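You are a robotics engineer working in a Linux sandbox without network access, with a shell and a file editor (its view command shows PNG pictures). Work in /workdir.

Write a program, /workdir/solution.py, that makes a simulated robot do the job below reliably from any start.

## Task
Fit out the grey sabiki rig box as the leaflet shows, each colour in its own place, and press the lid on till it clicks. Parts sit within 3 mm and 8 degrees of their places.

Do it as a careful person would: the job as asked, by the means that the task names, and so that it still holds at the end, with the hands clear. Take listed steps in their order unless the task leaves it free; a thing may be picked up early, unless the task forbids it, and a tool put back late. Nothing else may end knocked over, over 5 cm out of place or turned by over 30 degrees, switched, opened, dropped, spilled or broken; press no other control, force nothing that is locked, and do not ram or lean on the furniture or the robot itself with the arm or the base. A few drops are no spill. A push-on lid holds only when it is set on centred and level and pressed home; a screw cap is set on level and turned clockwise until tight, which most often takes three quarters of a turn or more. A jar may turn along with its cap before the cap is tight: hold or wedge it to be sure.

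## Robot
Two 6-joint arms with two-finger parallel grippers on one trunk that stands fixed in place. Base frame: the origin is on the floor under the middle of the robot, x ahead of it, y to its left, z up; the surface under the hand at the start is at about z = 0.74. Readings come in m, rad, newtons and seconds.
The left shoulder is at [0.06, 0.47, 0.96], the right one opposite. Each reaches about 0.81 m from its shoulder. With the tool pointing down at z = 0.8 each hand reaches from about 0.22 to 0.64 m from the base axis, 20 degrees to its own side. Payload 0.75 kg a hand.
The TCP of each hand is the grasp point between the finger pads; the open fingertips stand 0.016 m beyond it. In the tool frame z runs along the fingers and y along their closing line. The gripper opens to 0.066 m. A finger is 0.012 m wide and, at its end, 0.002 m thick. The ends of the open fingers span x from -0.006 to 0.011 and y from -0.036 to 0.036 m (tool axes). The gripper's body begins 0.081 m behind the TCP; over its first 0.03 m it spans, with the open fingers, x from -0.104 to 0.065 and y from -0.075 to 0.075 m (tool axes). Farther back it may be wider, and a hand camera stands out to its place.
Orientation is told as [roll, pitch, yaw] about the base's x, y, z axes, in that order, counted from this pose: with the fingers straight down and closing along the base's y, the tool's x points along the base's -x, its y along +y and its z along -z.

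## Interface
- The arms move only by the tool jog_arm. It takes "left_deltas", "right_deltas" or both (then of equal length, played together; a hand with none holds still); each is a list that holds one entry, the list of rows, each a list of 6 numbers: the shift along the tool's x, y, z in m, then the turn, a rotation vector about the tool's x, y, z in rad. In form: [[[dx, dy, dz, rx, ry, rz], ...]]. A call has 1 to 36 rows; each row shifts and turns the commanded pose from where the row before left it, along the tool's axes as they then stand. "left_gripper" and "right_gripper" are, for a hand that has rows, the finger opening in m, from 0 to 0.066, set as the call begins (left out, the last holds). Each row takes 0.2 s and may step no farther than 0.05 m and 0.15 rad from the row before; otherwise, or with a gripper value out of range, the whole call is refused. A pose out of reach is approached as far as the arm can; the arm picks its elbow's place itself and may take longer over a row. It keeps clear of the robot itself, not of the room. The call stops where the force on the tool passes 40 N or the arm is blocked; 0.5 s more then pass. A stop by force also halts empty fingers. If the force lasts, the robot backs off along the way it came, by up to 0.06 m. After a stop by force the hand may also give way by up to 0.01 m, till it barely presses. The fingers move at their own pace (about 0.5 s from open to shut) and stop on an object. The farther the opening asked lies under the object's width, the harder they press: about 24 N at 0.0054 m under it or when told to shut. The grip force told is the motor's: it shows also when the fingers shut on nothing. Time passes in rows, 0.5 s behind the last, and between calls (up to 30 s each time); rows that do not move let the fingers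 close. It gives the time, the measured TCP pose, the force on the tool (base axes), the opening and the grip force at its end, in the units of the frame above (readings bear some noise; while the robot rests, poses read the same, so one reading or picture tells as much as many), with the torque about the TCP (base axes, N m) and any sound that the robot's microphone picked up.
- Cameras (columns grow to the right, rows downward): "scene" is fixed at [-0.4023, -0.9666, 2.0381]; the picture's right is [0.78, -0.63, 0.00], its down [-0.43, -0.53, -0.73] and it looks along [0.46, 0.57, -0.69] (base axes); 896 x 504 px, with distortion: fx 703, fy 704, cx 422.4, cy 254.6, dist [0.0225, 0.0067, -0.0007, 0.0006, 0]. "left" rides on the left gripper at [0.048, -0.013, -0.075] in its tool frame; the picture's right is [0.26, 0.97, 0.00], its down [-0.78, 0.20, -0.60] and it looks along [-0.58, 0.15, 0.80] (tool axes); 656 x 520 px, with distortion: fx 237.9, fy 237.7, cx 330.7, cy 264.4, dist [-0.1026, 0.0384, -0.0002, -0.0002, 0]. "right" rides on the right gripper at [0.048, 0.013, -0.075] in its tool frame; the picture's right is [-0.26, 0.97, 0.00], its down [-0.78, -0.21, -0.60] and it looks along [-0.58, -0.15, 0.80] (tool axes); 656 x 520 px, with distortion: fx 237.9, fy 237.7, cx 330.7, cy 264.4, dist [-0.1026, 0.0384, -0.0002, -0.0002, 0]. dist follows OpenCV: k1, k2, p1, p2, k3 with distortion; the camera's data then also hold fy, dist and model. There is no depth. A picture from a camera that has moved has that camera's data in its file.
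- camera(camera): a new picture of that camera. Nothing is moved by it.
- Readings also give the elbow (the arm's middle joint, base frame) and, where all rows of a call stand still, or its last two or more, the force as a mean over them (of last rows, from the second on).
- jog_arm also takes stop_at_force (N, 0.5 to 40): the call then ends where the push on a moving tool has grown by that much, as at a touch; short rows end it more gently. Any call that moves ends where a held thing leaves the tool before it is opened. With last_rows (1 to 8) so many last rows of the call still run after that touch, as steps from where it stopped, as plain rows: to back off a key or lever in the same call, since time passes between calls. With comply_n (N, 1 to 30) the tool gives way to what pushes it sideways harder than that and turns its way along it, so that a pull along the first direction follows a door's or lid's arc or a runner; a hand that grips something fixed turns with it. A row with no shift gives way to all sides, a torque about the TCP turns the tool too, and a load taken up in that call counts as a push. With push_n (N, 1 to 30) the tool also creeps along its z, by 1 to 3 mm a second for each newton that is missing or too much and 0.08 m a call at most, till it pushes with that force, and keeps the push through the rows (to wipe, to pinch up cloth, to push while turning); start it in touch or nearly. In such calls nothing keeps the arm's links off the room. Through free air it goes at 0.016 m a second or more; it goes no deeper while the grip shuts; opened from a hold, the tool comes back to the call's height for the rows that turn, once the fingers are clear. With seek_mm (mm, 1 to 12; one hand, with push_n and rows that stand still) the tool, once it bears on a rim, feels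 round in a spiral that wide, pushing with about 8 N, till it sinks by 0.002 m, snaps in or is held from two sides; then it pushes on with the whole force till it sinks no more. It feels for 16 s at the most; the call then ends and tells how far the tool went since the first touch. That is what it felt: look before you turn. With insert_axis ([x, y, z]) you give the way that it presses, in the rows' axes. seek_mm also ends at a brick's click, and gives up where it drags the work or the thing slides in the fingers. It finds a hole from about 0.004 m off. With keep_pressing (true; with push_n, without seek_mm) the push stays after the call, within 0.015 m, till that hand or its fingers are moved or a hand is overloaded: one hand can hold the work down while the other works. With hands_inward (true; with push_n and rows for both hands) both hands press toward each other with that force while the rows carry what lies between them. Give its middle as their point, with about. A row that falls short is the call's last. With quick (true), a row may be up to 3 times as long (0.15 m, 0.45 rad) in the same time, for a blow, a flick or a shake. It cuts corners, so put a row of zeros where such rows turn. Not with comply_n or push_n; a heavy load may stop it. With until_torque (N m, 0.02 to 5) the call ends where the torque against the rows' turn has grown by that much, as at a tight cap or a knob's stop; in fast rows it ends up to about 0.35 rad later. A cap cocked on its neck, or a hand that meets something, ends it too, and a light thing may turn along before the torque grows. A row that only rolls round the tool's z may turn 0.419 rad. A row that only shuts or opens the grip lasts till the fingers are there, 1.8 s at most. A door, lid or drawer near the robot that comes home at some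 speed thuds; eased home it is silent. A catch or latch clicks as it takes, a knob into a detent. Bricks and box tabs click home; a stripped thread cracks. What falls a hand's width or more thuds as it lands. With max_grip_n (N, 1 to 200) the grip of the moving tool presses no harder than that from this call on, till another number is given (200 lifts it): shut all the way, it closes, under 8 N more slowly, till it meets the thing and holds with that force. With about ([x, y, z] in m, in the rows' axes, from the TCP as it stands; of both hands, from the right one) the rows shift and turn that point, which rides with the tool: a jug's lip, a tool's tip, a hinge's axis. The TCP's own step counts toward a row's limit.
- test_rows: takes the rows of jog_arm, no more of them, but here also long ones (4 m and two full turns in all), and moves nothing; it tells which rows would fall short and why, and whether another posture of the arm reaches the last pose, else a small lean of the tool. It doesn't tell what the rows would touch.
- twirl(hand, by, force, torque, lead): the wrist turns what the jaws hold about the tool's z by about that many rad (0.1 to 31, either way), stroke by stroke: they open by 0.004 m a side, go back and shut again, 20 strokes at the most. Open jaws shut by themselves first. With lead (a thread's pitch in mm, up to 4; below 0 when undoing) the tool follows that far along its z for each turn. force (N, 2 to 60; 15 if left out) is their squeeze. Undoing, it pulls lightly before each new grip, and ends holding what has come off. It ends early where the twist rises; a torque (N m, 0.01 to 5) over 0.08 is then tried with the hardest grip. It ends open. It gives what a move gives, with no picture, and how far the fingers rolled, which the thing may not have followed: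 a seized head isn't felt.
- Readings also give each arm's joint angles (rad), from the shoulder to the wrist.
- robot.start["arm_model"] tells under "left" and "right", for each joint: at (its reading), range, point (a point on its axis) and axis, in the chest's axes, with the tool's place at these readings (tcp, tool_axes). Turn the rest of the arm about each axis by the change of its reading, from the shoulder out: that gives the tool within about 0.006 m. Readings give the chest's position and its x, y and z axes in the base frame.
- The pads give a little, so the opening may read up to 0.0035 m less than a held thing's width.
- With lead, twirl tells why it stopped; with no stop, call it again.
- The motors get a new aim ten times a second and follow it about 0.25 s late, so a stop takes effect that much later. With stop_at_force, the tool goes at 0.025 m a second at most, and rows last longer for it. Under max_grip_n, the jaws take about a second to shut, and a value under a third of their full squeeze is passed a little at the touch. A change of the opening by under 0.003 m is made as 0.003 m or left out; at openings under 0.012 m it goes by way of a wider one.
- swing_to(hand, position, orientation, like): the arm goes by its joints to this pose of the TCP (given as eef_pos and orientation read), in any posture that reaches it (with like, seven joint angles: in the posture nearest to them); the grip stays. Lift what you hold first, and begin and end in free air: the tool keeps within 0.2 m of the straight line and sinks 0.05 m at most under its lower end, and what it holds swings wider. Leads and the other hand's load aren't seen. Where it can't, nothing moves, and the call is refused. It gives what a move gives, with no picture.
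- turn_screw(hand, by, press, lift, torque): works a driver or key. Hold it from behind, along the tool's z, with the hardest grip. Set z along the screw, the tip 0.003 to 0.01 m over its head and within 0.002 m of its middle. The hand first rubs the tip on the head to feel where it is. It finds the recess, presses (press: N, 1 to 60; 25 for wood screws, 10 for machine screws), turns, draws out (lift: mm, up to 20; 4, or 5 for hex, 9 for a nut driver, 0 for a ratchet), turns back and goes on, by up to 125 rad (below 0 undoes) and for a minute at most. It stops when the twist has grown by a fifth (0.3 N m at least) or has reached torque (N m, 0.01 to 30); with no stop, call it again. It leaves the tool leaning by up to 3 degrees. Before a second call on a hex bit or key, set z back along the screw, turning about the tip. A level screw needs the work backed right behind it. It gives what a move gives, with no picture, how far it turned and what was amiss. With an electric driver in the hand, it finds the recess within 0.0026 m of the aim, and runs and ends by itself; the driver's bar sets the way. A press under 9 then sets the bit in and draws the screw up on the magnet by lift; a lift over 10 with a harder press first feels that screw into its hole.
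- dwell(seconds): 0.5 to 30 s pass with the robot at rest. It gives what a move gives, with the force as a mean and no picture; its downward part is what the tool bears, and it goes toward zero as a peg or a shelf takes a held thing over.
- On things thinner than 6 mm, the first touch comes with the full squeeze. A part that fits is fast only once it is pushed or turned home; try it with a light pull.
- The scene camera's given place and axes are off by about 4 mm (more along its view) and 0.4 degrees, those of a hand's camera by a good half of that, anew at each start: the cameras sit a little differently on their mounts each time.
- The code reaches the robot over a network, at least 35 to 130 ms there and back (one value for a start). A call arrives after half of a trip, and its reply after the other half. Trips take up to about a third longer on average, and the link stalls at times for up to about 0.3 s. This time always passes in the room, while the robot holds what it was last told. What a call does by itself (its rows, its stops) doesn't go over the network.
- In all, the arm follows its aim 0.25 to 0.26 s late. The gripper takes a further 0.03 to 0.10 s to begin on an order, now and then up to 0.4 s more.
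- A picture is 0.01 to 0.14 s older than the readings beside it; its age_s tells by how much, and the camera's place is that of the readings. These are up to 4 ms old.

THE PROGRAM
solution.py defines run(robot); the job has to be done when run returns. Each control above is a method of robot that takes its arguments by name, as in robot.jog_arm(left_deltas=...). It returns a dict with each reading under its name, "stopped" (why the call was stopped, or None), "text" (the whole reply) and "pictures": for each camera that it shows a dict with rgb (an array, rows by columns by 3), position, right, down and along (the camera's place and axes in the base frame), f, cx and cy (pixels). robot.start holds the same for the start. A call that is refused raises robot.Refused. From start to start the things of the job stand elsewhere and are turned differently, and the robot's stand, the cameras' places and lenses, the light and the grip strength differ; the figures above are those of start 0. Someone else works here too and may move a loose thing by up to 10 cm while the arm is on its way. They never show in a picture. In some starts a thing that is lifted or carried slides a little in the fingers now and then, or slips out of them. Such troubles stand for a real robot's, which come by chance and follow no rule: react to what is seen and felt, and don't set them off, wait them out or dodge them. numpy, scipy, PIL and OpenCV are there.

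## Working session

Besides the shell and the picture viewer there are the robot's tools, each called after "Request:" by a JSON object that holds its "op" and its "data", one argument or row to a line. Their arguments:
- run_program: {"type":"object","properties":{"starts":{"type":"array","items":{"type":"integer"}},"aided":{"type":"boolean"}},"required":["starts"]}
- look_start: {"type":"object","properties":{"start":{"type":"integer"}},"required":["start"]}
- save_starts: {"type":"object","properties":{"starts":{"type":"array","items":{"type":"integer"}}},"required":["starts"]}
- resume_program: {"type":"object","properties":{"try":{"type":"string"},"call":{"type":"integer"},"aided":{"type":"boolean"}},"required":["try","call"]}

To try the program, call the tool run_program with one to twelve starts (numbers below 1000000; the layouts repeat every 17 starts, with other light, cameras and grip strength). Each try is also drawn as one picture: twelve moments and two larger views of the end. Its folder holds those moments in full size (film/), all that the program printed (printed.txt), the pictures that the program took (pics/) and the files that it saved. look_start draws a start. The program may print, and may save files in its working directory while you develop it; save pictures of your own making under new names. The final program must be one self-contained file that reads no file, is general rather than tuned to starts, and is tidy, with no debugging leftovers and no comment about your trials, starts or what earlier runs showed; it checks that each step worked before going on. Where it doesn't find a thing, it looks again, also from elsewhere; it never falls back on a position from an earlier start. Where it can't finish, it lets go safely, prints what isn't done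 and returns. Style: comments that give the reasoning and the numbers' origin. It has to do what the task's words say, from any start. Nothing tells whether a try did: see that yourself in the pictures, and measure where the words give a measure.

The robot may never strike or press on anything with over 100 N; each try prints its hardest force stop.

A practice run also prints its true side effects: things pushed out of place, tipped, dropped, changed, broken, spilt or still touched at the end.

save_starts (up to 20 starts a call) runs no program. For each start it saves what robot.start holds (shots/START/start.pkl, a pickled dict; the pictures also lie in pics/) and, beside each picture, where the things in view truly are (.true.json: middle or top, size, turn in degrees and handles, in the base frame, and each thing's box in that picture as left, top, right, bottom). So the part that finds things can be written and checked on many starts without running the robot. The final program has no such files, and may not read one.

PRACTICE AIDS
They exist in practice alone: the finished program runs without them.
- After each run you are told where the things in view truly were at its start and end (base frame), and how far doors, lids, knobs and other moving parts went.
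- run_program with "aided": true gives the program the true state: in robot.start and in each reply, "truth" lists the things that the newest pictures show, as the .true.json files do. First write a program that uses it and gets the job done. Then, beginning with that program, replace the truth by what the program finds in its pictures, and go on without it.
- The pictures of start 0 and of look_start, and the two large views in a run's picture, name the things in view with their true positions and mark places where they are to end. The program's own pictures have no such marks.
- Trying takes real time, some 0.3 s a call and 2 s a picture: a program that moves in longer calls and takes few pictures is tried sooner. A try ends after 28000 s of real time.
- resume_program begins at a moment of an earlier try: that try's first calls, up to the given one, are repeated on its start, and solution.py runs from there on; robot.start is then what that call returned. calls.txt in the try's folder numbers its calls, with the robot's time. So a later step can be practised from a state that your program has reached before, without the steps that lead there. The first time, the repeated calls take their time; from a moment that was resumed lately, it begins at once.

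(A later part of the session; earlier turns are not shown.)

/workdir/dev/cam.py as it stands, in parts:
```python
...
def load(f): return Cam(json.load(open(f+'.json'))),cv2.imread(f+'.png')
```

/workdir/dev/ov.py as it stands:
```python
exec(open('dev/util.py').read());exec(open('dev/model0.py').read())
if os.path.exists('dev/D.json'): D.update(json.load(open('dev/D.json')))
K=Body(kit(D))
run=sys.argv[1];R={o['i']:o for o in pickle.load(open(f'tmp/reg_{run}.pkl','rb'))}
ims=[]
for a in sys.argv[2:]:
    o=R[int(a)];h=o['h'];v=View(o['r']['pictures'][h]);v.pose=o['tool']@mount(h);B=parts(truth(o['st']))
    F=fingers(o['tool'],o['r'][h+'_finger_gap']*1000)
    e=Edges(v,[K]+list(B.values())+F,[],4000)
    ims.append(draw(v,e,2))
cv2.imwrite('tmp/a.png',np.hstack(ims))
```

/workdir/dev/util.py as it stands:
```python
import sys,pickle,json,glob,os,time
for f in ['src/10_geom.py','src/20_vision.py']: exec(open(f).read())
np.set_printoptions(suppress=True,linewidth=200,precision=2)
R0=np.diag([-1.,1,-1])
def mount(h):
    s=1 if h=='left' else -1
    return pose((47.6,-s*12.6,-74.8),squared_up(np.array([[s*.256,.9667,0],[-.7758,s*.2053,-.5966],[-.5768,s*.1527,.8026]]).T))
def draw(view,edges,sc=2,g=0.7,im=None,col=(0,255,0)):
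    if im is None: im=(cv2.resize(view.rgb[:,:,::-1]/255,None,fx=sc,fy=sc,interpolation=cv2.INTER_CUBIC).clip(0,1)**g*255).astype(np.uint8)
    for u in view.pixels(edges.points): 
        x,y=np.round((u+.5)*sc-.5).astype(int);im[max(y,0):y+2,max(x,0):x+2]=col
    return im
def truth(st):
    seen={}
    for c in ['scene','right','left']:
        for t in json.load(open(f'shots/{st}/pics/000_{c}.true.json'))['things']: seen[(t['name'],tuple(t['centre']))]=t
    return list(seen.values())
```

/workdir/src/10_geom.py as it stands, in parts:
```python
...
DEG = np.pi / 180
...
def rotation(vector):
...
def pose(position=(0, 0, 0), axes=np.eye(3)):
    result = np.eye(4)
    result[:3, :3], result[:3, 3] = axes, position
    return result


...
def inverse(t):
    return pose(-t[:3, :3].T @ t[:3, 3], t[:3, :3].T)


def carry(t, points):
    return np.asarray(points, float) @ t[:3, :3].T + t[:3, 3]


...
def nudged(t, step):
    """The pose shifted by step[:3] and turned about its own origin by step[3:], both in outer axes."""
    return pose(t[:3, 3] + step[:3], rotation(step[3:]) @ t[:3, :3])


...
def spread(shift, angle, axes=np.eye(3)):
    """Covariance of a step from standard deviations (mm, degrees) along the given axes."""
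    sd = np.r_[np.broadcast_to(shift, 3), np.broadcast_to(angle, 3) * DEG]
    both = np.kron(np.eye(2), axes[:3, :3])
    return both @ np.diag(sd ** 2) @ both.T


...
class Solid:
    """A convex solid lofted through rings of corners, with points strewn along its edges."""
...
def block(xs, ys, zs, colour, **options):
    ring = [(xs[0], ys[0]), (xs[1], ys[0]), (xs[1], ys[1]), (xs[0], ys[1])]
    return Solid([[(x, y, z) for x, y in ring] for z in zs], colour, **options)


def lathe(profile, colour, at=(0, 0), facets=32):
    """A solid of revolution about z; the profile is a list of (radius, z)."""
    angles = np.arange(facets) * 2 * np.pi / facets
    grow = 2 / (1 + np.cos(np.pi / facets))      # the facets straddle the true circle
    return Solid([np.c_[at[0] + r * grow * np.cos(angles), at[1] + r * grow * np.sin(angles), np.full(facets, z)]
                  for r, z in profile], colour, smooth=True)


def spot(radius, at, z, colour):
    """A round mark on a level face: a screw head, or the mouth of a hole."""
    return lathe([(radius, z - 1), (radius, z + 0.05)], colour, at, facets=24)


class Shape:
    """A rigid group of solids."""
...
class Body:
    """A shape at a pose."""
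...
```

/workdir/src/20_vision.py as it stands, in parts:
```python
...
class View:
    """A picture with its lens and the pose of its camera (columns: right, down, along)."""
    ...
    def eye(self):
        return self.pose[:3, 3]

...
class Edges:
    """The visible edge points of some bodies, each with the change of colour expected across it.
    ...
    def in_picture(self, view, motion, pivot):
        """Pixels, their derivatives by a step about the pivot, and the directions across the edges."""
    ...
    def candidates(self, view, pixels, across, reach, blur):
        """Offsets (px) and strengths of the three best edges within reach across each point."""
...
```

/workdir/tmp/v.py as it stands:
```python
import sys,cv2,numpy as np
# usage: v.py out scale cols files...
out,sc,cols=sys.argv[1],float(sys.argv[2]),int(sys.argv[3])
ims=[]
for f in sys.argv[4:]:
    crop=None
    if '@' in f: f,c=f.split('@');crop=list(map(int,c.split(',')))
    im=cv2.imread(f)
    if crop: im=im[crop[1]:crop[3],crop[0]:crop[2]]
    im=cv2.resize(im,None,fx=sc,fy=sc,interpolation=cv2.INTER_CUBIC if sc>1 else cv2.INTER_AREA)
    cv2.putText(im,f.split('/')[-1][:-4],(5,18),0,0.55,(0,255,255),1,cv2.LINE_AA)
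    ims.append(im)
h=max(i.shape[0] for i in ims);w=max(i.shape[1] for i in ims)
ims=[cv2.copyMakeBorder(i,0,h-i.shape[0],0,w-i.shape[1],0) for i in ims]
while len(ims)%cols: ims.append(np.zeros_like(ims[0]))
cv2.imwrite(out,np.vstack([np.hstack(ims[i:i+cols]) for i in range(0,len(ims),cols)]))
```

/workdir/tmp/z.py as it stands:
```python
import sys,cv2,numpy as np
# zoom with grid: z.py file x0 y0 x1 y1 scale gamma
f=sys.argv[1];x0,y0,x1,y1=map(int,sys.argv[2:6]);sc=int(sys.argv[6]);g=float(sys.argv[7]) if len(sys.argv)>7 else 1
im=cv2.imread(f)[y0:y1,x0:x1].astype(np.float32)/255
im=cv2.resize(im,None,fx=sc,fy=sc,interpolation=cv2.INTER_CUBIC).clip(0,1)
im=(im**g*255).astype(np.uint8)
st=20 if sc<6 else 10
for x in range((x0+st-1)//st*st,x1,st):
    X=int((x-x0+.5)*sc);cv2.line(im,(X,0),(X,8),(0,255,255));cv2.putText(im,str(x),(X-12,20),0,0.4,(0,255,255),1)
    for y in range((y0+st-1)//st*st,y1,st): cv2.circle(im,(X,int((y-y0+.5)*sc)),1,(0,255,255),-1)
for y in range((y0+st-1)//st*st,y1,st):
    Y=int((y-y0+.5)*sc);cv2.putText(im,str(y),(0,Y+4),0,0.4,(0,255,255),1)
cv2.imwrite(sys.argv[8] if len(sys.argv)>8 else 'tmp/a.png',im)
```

View /workdir/tmp/b.png

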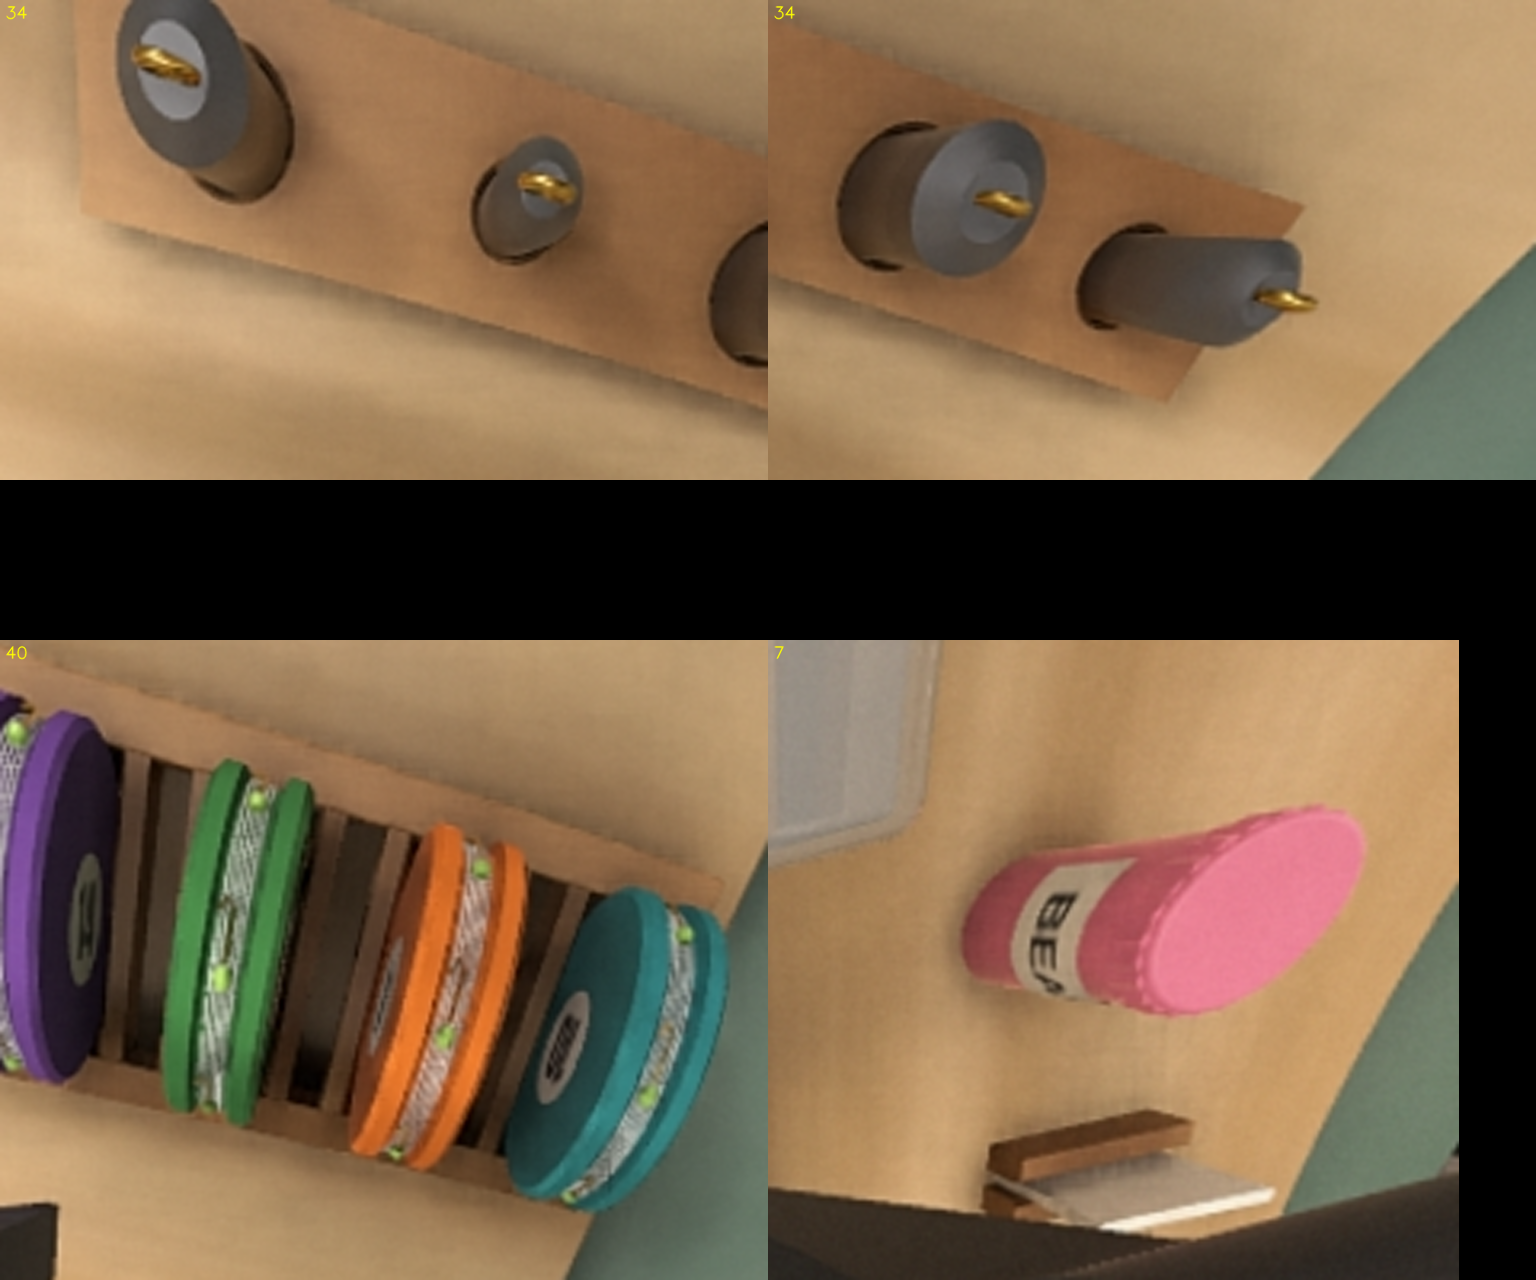

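View /workdir/tmp/a.png

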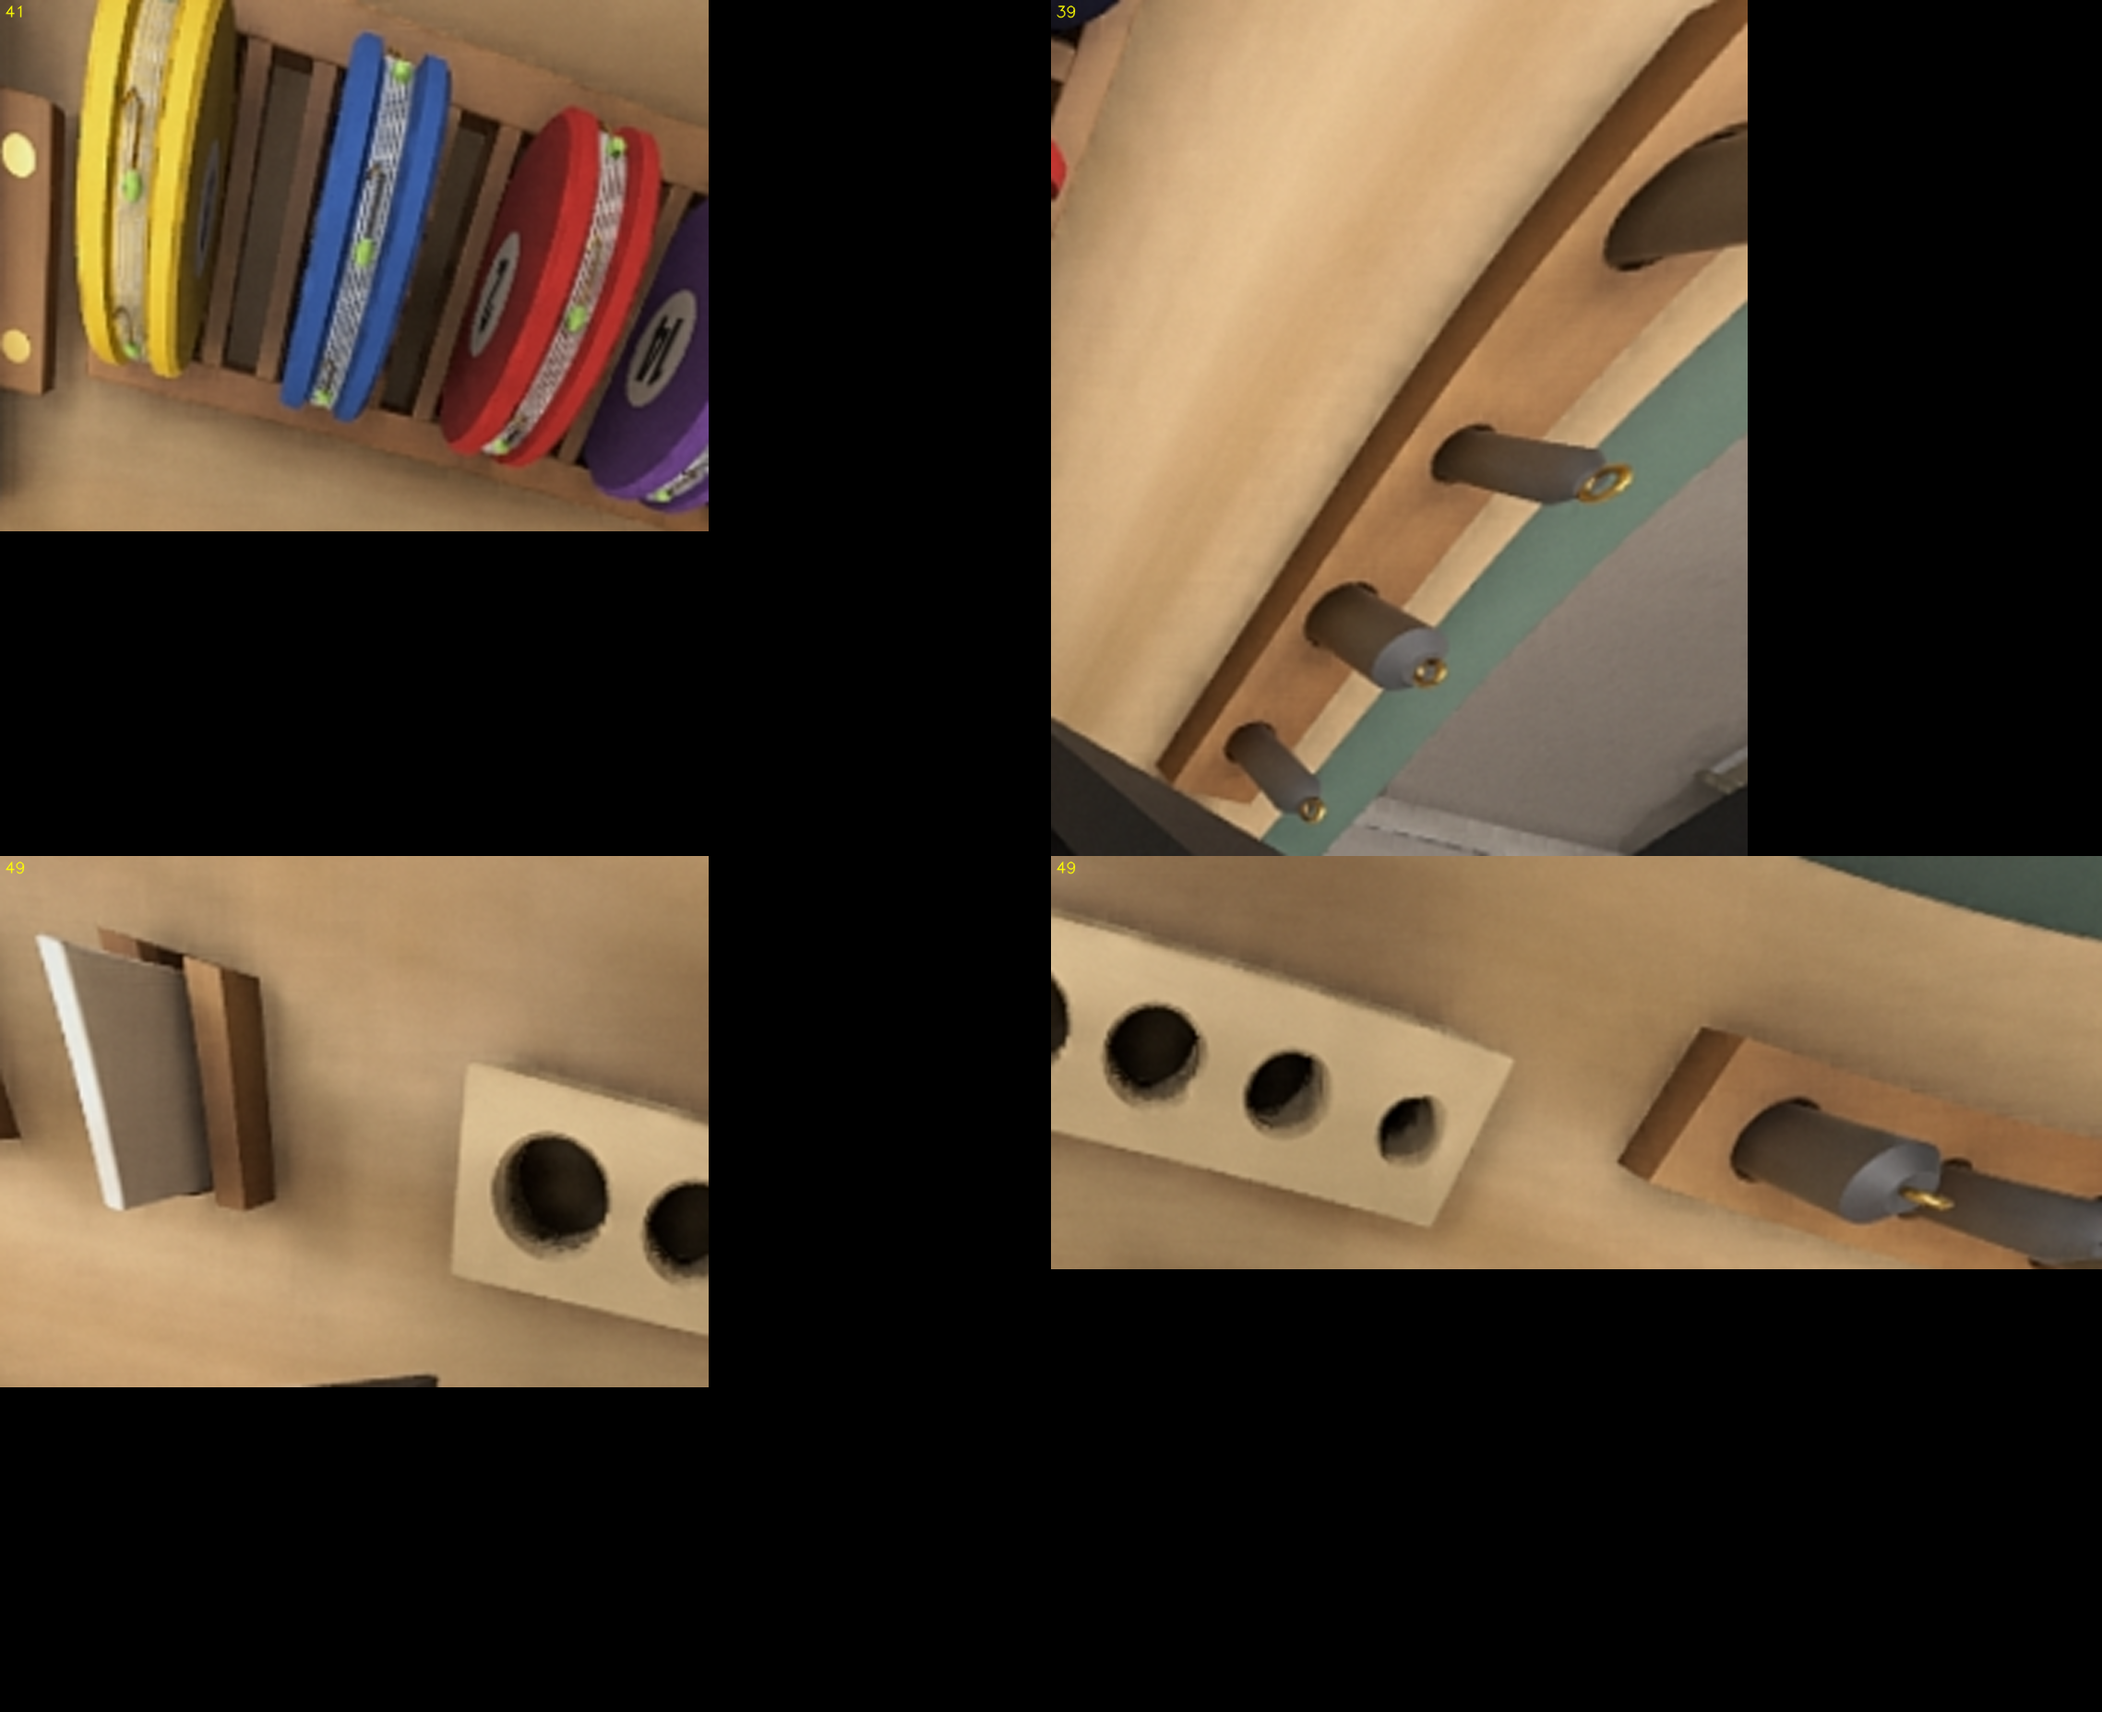

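```bash
cd /workdir && cat > dev/model0.py <<'EOF'
BACKGROUND=(150,140,130);TABLE=(108,122,98);BOARD=(222,176,122);GREY=(100,98,96);FLOOR=(72,70,68);WOOD=(178,126,80);BRASS=(235,195,110);BLACK=(30,27,25)
D=dict(bx0=-197,bx1=101,by0=-380,by1=374,
 hx=52.4,hy=114,sh=16.2,lx=50.2,ly=111.5,lix=48.2,liy=109.7,lz=23,fl=3,
 r_in=8.2,r_top=9.2,r_out=11,r_z=16,r_c=12,r_x0=-5,
 gx=-12.5,g_in=1.9,g_top=2.7,g_out=4.4,g_z=9,g_c=6,
 s1=5.5,s2=-70.5,s_in=1.9,s_top=2.7,s_out=4.6,s_z=14.5,s_c=11,s_x1=-15,
 rx=-32,ry1=-16,ry2=-48.3,ro=14.5,ri=12,rz=14.5,
 e1=104.5,e1z=14.5,e2=-106,e2z=14.5,p_y=106,p_z=21,
 c_w=12,c_l=25,c_z=8.3,c_g=0.4,c_s=16,c_r=3,
 wx=-15,w_y0=134,w_y1=372,w_hx=32,w_ix=27,w_z=18,w_in=8.2,w_out=12,w_rz=18,
 kx=-155,ky=250,k_hx=14,k_hy=81,k_z=10,k_cl=0.7,
 dx=-140,d_hx=17,d_in=2,d_out=7,d_z=10,
 ldx=80,ld_y=80,ld_h=15,ld_in=2,ld_out=7,ld_z=10,ld_c=-250,
 W_r=26.3,W_t=7.5,W_f=3.2,W_core=24.5,W_ch=1,W_cr=1,W_lab=8,W_z=26.3,
 T_r=10.6,T_cr=11,T_h=47,T_ch=8,T_l0=12,T_l1=26,
 S_z=33,S_top=37,S_f=0.5,
 R_x=46,R_y=15,R_z=30,R_h0=-32,R_h1=-9,R_h2=12,R_h3=32,R_c=0.7,
 C_x=13.5,C_y=14.5,C_z=48,V_t=1.5,V_l=15,V_z=34,L_l=107.5,L_z=32)
def rib(axis,at,side,run,near,top,far,z0,zc,z1,colour):
    prof=[(near,z0),(far,z0),(far,z1),(top,z1),(near,zc)]
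    return Solid([[((r,at+side*u,z) if axis=='x' else (at+side*u,r,z)) for u,z in prof] for r in run],colour)
def kit(D):
    d=type('D',(),D)
    S=[block((-245,500),(-900,700),(-40,-18),TABLE,drawn=False),block((d.bx0,d.bx1),(d.by0,d.by1),(-18,0),BOARD)]
    S.append(block((-d.lix,d.lix),(-d.liy,d.liy),(0,d.fl),FLOOR,drawn=False))
    for s in(-1,1):
        S+=[block((s*d.lix,s*d.hx),(-d.hy,d.hy),(0,d.sh),GREY),block((-d.hx,d.hx),(s*d.liy,s*d.hy),(0,d.sh),GREY),
            block((s*d.lix,s*d.lx),(-d.ly,d.ly),(d.sh,d.lz),GREY),block((-d.lx,d.lx),(s*d.liy,s*d.ly),(d.sh,d.lz),GREY)]
        S+=[rib('x',y,s,(d.r_x0,d.lix),d.r_in,d.r_top,d.r_out,d.fl,d.r_c,d.r_z,GREY) for y in range(-90,91,30)]
        S.append(rib('y',d.gx,s,(-d.liy,d.liy),d.g_in,d.g_top,d.g_out,d.fl,d.g_c,d.g_z,GREY))
        S+=[rib('y',d.gx,s,(e*d.p_y,e*d.liy),d.g_in,d.g_top,d.g_out,d.fl,d.p_z-3,d.p_z,GREY) for e in(-1,1)]
        S+=[rib('x',y,s,(-d.lix,d.s_x1),d.s_in,d.s_top,d.s_out,d.fl,d.s_c,d.s_z,GREY) for y in(d.s1,d.s2)]
        a,b=d.hx+d.c_g,d.hy+d.c_g
        S+=[block((s*a,s*(a+d.c_w)),(-d.c_l,d.c_l),(0,d.c_z),WOOD),block((-d.c_l,d.c_l),(s*b,s*(b+d.c_w)),(0,d.c_z),WOOD)]
        for e in(-1,1): S+=[spot(d.c_r,(s*(a+d.c_w/2),e*d.c_s),d.c_z,BRASS),spot(d.c_r,(e*d.c_s,s*(b+d.c_w/2)),d.c_z,BRASS)]
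        S.append(block((d.wx+s*d.w_ix,d.wx+s*d.w_hx),(d.w_y0,d.w_y1),(0,d.w_z),WOOD))
        S+=[block((d.wx-d.w_ix,d.wx+d.w_ix),(y+s*d.w_in,y+s*d.w_out),(0,d.w_rz),WOOD) for y in range(151,356,34)]
        S+=[block((d.dx-d.d_hx,d.dx+d.d_hx),(y+s*d.d_in,y+s*d.d_out),(0,d.d_z),WOOD) for y in(-20,-65)]
        S+=[block((d.ldx+s*d.ld_in,d.ldx+s*d.ld_out),(d.ld_c+e*d.ld_y-d.ld_h,d.ld_c+e*d.ld_y+d.ld_h),(0,d.ld_z),WOOD) for e in(-1,1)]
    S.append(block((d.wx-d.w_ix,d.wx+d.w_ix),(151,355),(0,0.1),(85,68,48),drawn=False))
    for y in(d.ry1,d.ry2): S+=[lathe([(d.ro,d.fl),(d.ro,d.rz)],GREY,(d.rx,y)),spot(d.ri,(d.rx,y),d.rz,(60,58,56))]
    S+=[block((-d.lix,d.gx-d.g_out),(d.e1,d.liy),(d.fl,d.e1z),GREY),block((-d.lix,d.gx-d.g_out),(d.e2,-d.liy),(d.fl,d.e2z),GREY)]
    S.append(block((d.kx-d.k_hx,d.kx+d.k_hx),(d.ky-d.k_hy,d.ky+d.k_hy),(0,d.k_z),WOOD))
    S+=[spot(r+d.k_cl,(d.kx,y),d.k_z,(50,35,25)) for r,y in((7,190),(5,230),(8,270),(6,310))]
    return Shape(S)
def finger(s):
    def ring(z,x0,x1,y0,y1): return [(x0,s*y0,z),(x1,s*y0,z),(x1,s*y1,z),(x0,s*y1,z)]
    return Shape([Solid([ring(17.3,-1,7.3,0,2.6),ring(-52,-27,22.2,7.4,30.3)],BLACK),
      Solid([ring(-38,-20,19,5.5,26),ring(-50,-26,28,6,33),ring(-85,-26,28,6,33)],BLACK,drawn=False)])
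FING={s:finger(s) for s in(-1,1)}
def fingers(tool,gap): return [Body(FING[s],tool@pose((0,s*gap/2,0))) for s in(-1,1)]
WCOL=dict(yellow=(225,190,45),blue=(40,85,165),red=(190,45,40),purple=(115,65,160),green=(50,135,65),orange=(235,115,40),teal=(25,130,130))
def winder(c,d): return Shape([lathe([(d.W_r,s*d.W_f),(d.W_r,s*(d.W_t-d.W_ch)),(d.W_r-d.W_cr,s*d.W_t)],c,facets=48) for s in(-1,1)]+[lathe([(d.W_core,-d.W_f),(d.W_core,d.W_f)],(185,180,160)),lathe([(d.W_lab,-d.W_t-.05),(d.W_lab,d.W_t+.05)],(215,200,180))])
def tube(c,d): return Shape([lathe([(d.T_r,0),(d.T_r,d.T_h-d.T_ch)],c),lathe([(d.T_cr,d.T_h-d.T_ch),(d.T_cr,d.T_h)],c)])
def sinker(r,d): return Shape([lathe([(r,0),(r,d.S_z),(r*d.S_f,d.S_top)],(105,98,95))])
def rack(d): return Shape([block((-d.R_x,d.R_x),(-d.R_y,d.R_y),(0,d.R_z),(225,198,140))]+[spot(r+d.R_c,(x,0),d.R_z,(70,55,35)) for r,x in((8,d.R_h0),(7,d.R_h1),(6,d.R_h2),(5,d.R_h3))])
WHITE=(240,235,225)
def parts(truth,D=D):
    B={};d=type('D',(),D)
    for i,(n,c) in enumerate(WCOL.items()): B[n]=Body(winder(c,d),pose((-15,151+34*i,d.W_z),rotation(X*np.pi/2)))
    for t in truth:
        n=t['name'];p=np.array(t['centre'])*1000-(480,10,758);R=rotation(Z*t['yaw']*DEG)
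        if 'sinker' in n and 'rack' not in n: B[n]=Body(sinker(t['size'][0]*500,d),pose((p[0],p[1],3)))
        elif 'tube' in n and t['tilt']==0: B[n]=Body(tube((130,205,70) if 'green' in n else (240,130,155),d),pose((p[0],p[1],p[2]-23.3)))
        elif 'rack' in n: B[n]=Body(rack(d),pose((p[0],p[1],0),R@rotation(Z*np.pi)))
        elif 'carton' in n: B[n]=Body(Shape([block((-d.C_x,d.C_x),(-d.C_y,d.C_y),(0,d.C_z),(135,85,60))]),pose((p[0],p[1],0),R))
        elif 'short div' in n: B[n+str(round(p[1]))]=Body(Shape([block((-d.V_l,d.V_l),(-d.V_t,d.V_t),(0,d.V_z),WHITE)]),pose((p[0],p[1],0)))
        elif 'long div' in n: B[n]=Body(Shape([block((-d.V_t,d.V_t),(-d.L_l,d.L_l),(0,d.L_z),WHITE)]),pose((p[0],p[1],0)))
    return B
EOF
cat > dev/fitD.py <<'EOF'
exec(open('dev/util.py').read());exec(open('dev/model0.py').read())
D0=dict(D)
if os.path.exists('dev/D.json'): D.update(json.load(open('dev/D.json')))
runs=['005_start13','005_start16']
O=[o for r in runs for o in pickle.load(open(f'tmp/reg_{r}.pkl','rb')) if o['score']>0.28 and o['r']['tag']!='fing']
TR={s:truth(s) for s in(13,16)}
for o in O:
    o['v']=View(o['r']['pictures'][o['h']]);o['v'].pose=o['tool']@mount(o['h'])
def build(D):
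    K=Body(kit(D));return {s:[K]+list(parts(TR[s],D).values()) for s in TR}
names=list(D)
for it,reach in enumerate(map(float,sys.argv[1:])):
    rec=[];Solid.freeze=lambda c:(rec.append(c),c)[1]
    S=build(D);G={s:[np.zeros(b.shape.points.shape+(len(names),),np.float32) for b in S[s]] for s in S}
    for k,n in enumerate(names):
        itr=iter(rec);Solid.freeze=lambda c:next(itr)
        S2=build({**D,n:D[n]+0.01})
        for s in S:
            for g,a,b in zip(G[s],S[s],S2[s]): g[:,:,k]=(carry(b.pose,b.shape.points)-carry(a.pose,a.shape.points))/0.01
    del Solid.freeze
    data=[]
    for o in O:
        v=o['v'];s=o['st'];F=fingers(o['tool'],o['r'][o['h']+'_finger_gap']*1000)
        e=Edges(v,S[s],[],2500,shun=F)
        px,sl,ac=e.in_picture(v,np.eye(4),o['tool'][:3,3]);J=np.einsum('ni,nij->nj',ac,sl)
        g=np.zeros((len(e),3,len(names)))
        for b in range(len(S[s])):
            m=e.source[:,0]==b;g[m]=G[s][b][e.source[m,1]]
        place,st=e.candidates(v,px,ac,reach,0.8)
        data.append((J,np.einsum('ni,nik->nk',J[:,:3],g),place,st));v._slopes={}
    dD=np.zeros(len(names));dP=np.zeros((len(O),6));off=np.array([D[n]-D0[n] for n in names])
    pri=np.array([1/0.1**2 if n=='S_f' else 1/2.**2 for n in names])*10
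    for width in np.geomspace(reach/2,max(reach/5,.7),6):
        H=np.diag(pri);b=-pri*off;keep=[];sc=[]
        for (J,K,place,st),p in zip(data,dP):
            miss=place-(J@p+K@dD)[:,None];w=st*np.exp(-.5*(miss/width)**2);w/=w.sum(1,keepdims=True)+.25
            sc.append((st*np.exp(-.5*miss**2)).max(1).mean())
            W=w.sum(1);y=(w*place).sum(1)
            A=np.linalg.inv(J.T@(W[:,None]*J)+np.linalg.inv(spread(3,1)));B_=J.T@(W[:,None]*K)
            H+=K.T@(W[:,None]*K)-B_.T@A@B_;b+=K.T@y-B_.T@A@J.T@y;keep.append((A,B_,J.T@y))
        dD=np.linalg.solve(H,b);dP=np.array([A@(y-B_@dD) for A,B_,y in keep])
    for n,x in zip(names,dD): D[n]+=x
    for o,p in zip(O,dP):
        o['tool']=inverse(nudged(o['tool'],p)@inverse(o['tool']))@o['tool'];o['v'].pose=o['tool']@mount(o['h'])
    print(it,reach,np.mean(sc).round(3),np.abs(dD).max().round(2),names[np.abs(dD).argmax()],flush=True)
sd=np.sqrt(np.diag(np.linalg.inv(H)))
print('  '.join('%s=%.2f(%.2f)'%(n,D[n],s) for n,s in zip(names,sd)))
json.dump(D,open('dev/D.json','w'))
for o in O: del o['v']
for r in runs:
    old={o['i']:o for o in pickle.load(open(f'tmp/reg_{r}.pkl','rb'))}
    old.update({o['i']:o for o in O if o['st']==int(r[-2:])});pickle.dump(list(old.values()),open(f'tmp/reg_{r}.pkl','wb'))
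EOF
export OMP_NUM_THREADS=1 OPENBLAS_NUM_THREADS=1; time python3 dev/fitD.py 8 8 6 5 4 3
```

```text
0 8.0 0.644 5.84 r_c
1 8.0 0.697 1.38 r_c
2 6.0 0.714 0.91 w_y1
3 5.0 0.698 1.45 w_y1
4 4.0 0.704 0.24 w_y1
5 3.0 0.716 0.31 T_ch
bx0=-194.46(0.02)  bx1=104.16(0.03)  by0=-379.49(0.08)  by1=379.13(0.05)  hx=53.44(0.01)  hy=114.52(0.01)  sh=17.69(0.03)  lx=50.08(0.02)  ly=110.81(0.02)  lix=47.13(0.01)  liy=108.09(0.01)  lz=23.55(0.03)  fl=1.89(0.04)  r_in=8.91(0.01)  r_top=8.90(0.01)  r_out=11.04(0.01)  r_z=19.73(0.03)  r_c=19.57(0.03)  r_x0=-6.09(0.02)  gx=-11.16(0.01)  g_in=2.89(0.01)  g_top=2.91(0.01)  g_out=4.85(0.01)  g_z=10.00(0.04)  g_c=9.65(0.06)  s1=5.97(0.01)  s2=-70.96(0.01)  s_in=2.80(0.01)  s_top=2.85(0.01)  s_out=4.87(0.01)  s_z=15.83(0.04)  s_c=15.83(0.05)  s_x1=-15.93(0.05)  rx=-31.36(0.01)  ry1=-16.03(0.02)  ry2=-49.02(0.02)  ro=14.23(0.01)  ri=11.84(0.01)  rz=14.34(0.04)  e1=104.91(0.04)  e1z=15.54(0.08)  e2=-104.85(0.03)  e2z=15.71(0.08)  p_y=103.94(0.06)  p_z=23.76(0.09)  c_w=11.49(0.03)  c_l=24.89(0.02)  c_z=8.64(0.04)  c_g=0.94(0.03)  c_s=15.98(0.03)  c_r=3.01(0.02)  wx=-14.90(0.02)  w_y0=137.20(0.05)  w_y1=369.62(0.22)  w_hx=33.12(0.02)  w_ix=25.35(0.02)  w_z=13.45(0.04)  w_in=9.37(0.02)  w_out=13.24(0.01)  w_rz=13.81(0.05)  kx=-154.93(0.02)  ky=250.03(0.06)  k_hx=14.23(0.02)  k_hy=80.10(0.06)  k_z=12.03(0.05)  k_cl=1.34(0.02)  dx=-139.96(0.03)  d_hx=17.06(0.02)  d_in=1.74(0.03)  d_out=7.99(0.02)  d_z=11.80(0.04)  ldx=80.02(0.10)  ld_y=80.11(0.06)  ld_h=15.13(0.05)  ld_in=2.16(0.10)  ld_out=7.90(0.09)  ld_z=11.59(0.08)  ld_c=-250.19(0.07)  W_r=26.46(0.01)  W_t=7.55(0.01)  W_f=2.18(0.01)  W_core=25.86(0.02)  W_ch=-0.04(0.01)  W_cr=-0.03(0.01)  W_lab=10.19(0.02)  W_z=25.76(0.03)  T_r=10.51(0.03)  T_cr=11.07(0.02)  T_h=46.92(0.05)  T_ch=9.65(0.31)  T_l0=12.00(0.63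)  T_l1=26.00(0.63)  S_z=33.85(0.06)  S_top=38.04(0.08)  S_f=0.50(0.00)  R_x=45.84(0.02)  R_y=14.84(0.02)  R_z=29.67(0.03)  R_h0=-31.52(0.04)  R_h1=-9.41(0.06)  R_h2=12.57(0.06)  R_h3=34.42(0.06)  R_c=0.87(0.02)  C_x=13.21(0.03)  C_y=14.15(0.04)  C_z=47.76(0.07)  V_t=1.48(0.01)  V_l=14.82(0.03)  V_z=33.55(0.05)  L_l=107.37(0.06)  L_z=31.62(0.05)
real	2m33.951s
user	2m28.936s
sys	0m4.820s
```

```bash
cd /workdir && export OMP_NUM_THREADS=1 OPENBLAS_NUM_THREADS=1; python3 dev/ov.py 005_start13 45; cp tmp/a.png tmp/b.png;  python3 dev/ov.py 005_start13 1; python3 tmp/v.py tmp/a.png 1.2 1 tmp/a.png@0,0,1312,560 tmp/b.png@0,0,1312,560
```

```text
(no output)
```

View /workdir/tmp/a.png

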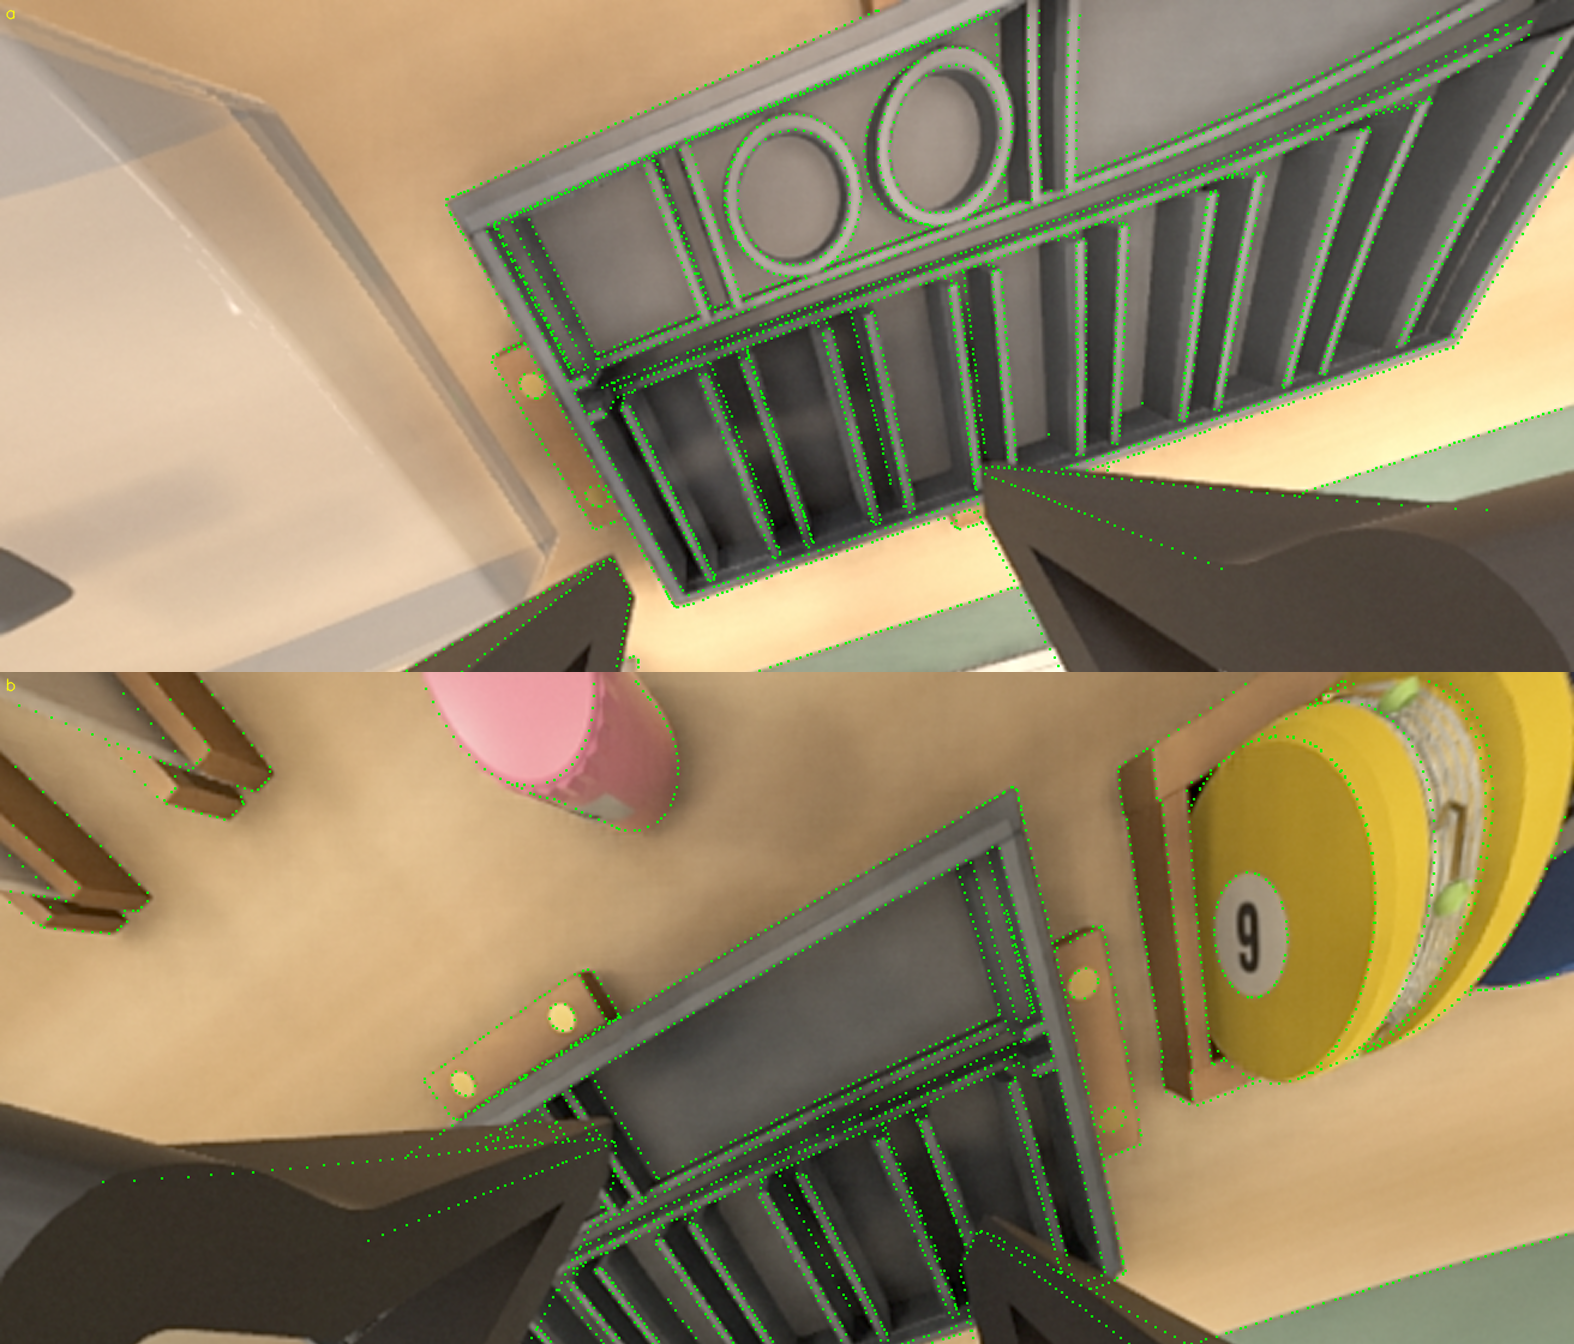

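```bash
cd /workdir && python3 tmp/z.py tmp/s13/45.png 370 30 490 150 7 0.7 tmp/c.png; python3 tmp/z.py tmp/s13/1.png 160 50 280 170 7 0.7 tmp/b.png;  python3 tmp/v.py tmp/a.png 1 2 tmp/b.png tmp/c.png;  python3 tmp/v.py tmp/b.png 1.25 2 tmp/s13/20.png@0,0,656,330 tmp/s13/21.png@0,0,656,330 tmp/s13/7.png@0,0,656,330 tmp/s13/22.png@0,0,656,330  tmp/s13/15.png@0,0,656,330 tmp/s13/12.png@0,0,656,330
```

```text
(no output)
```

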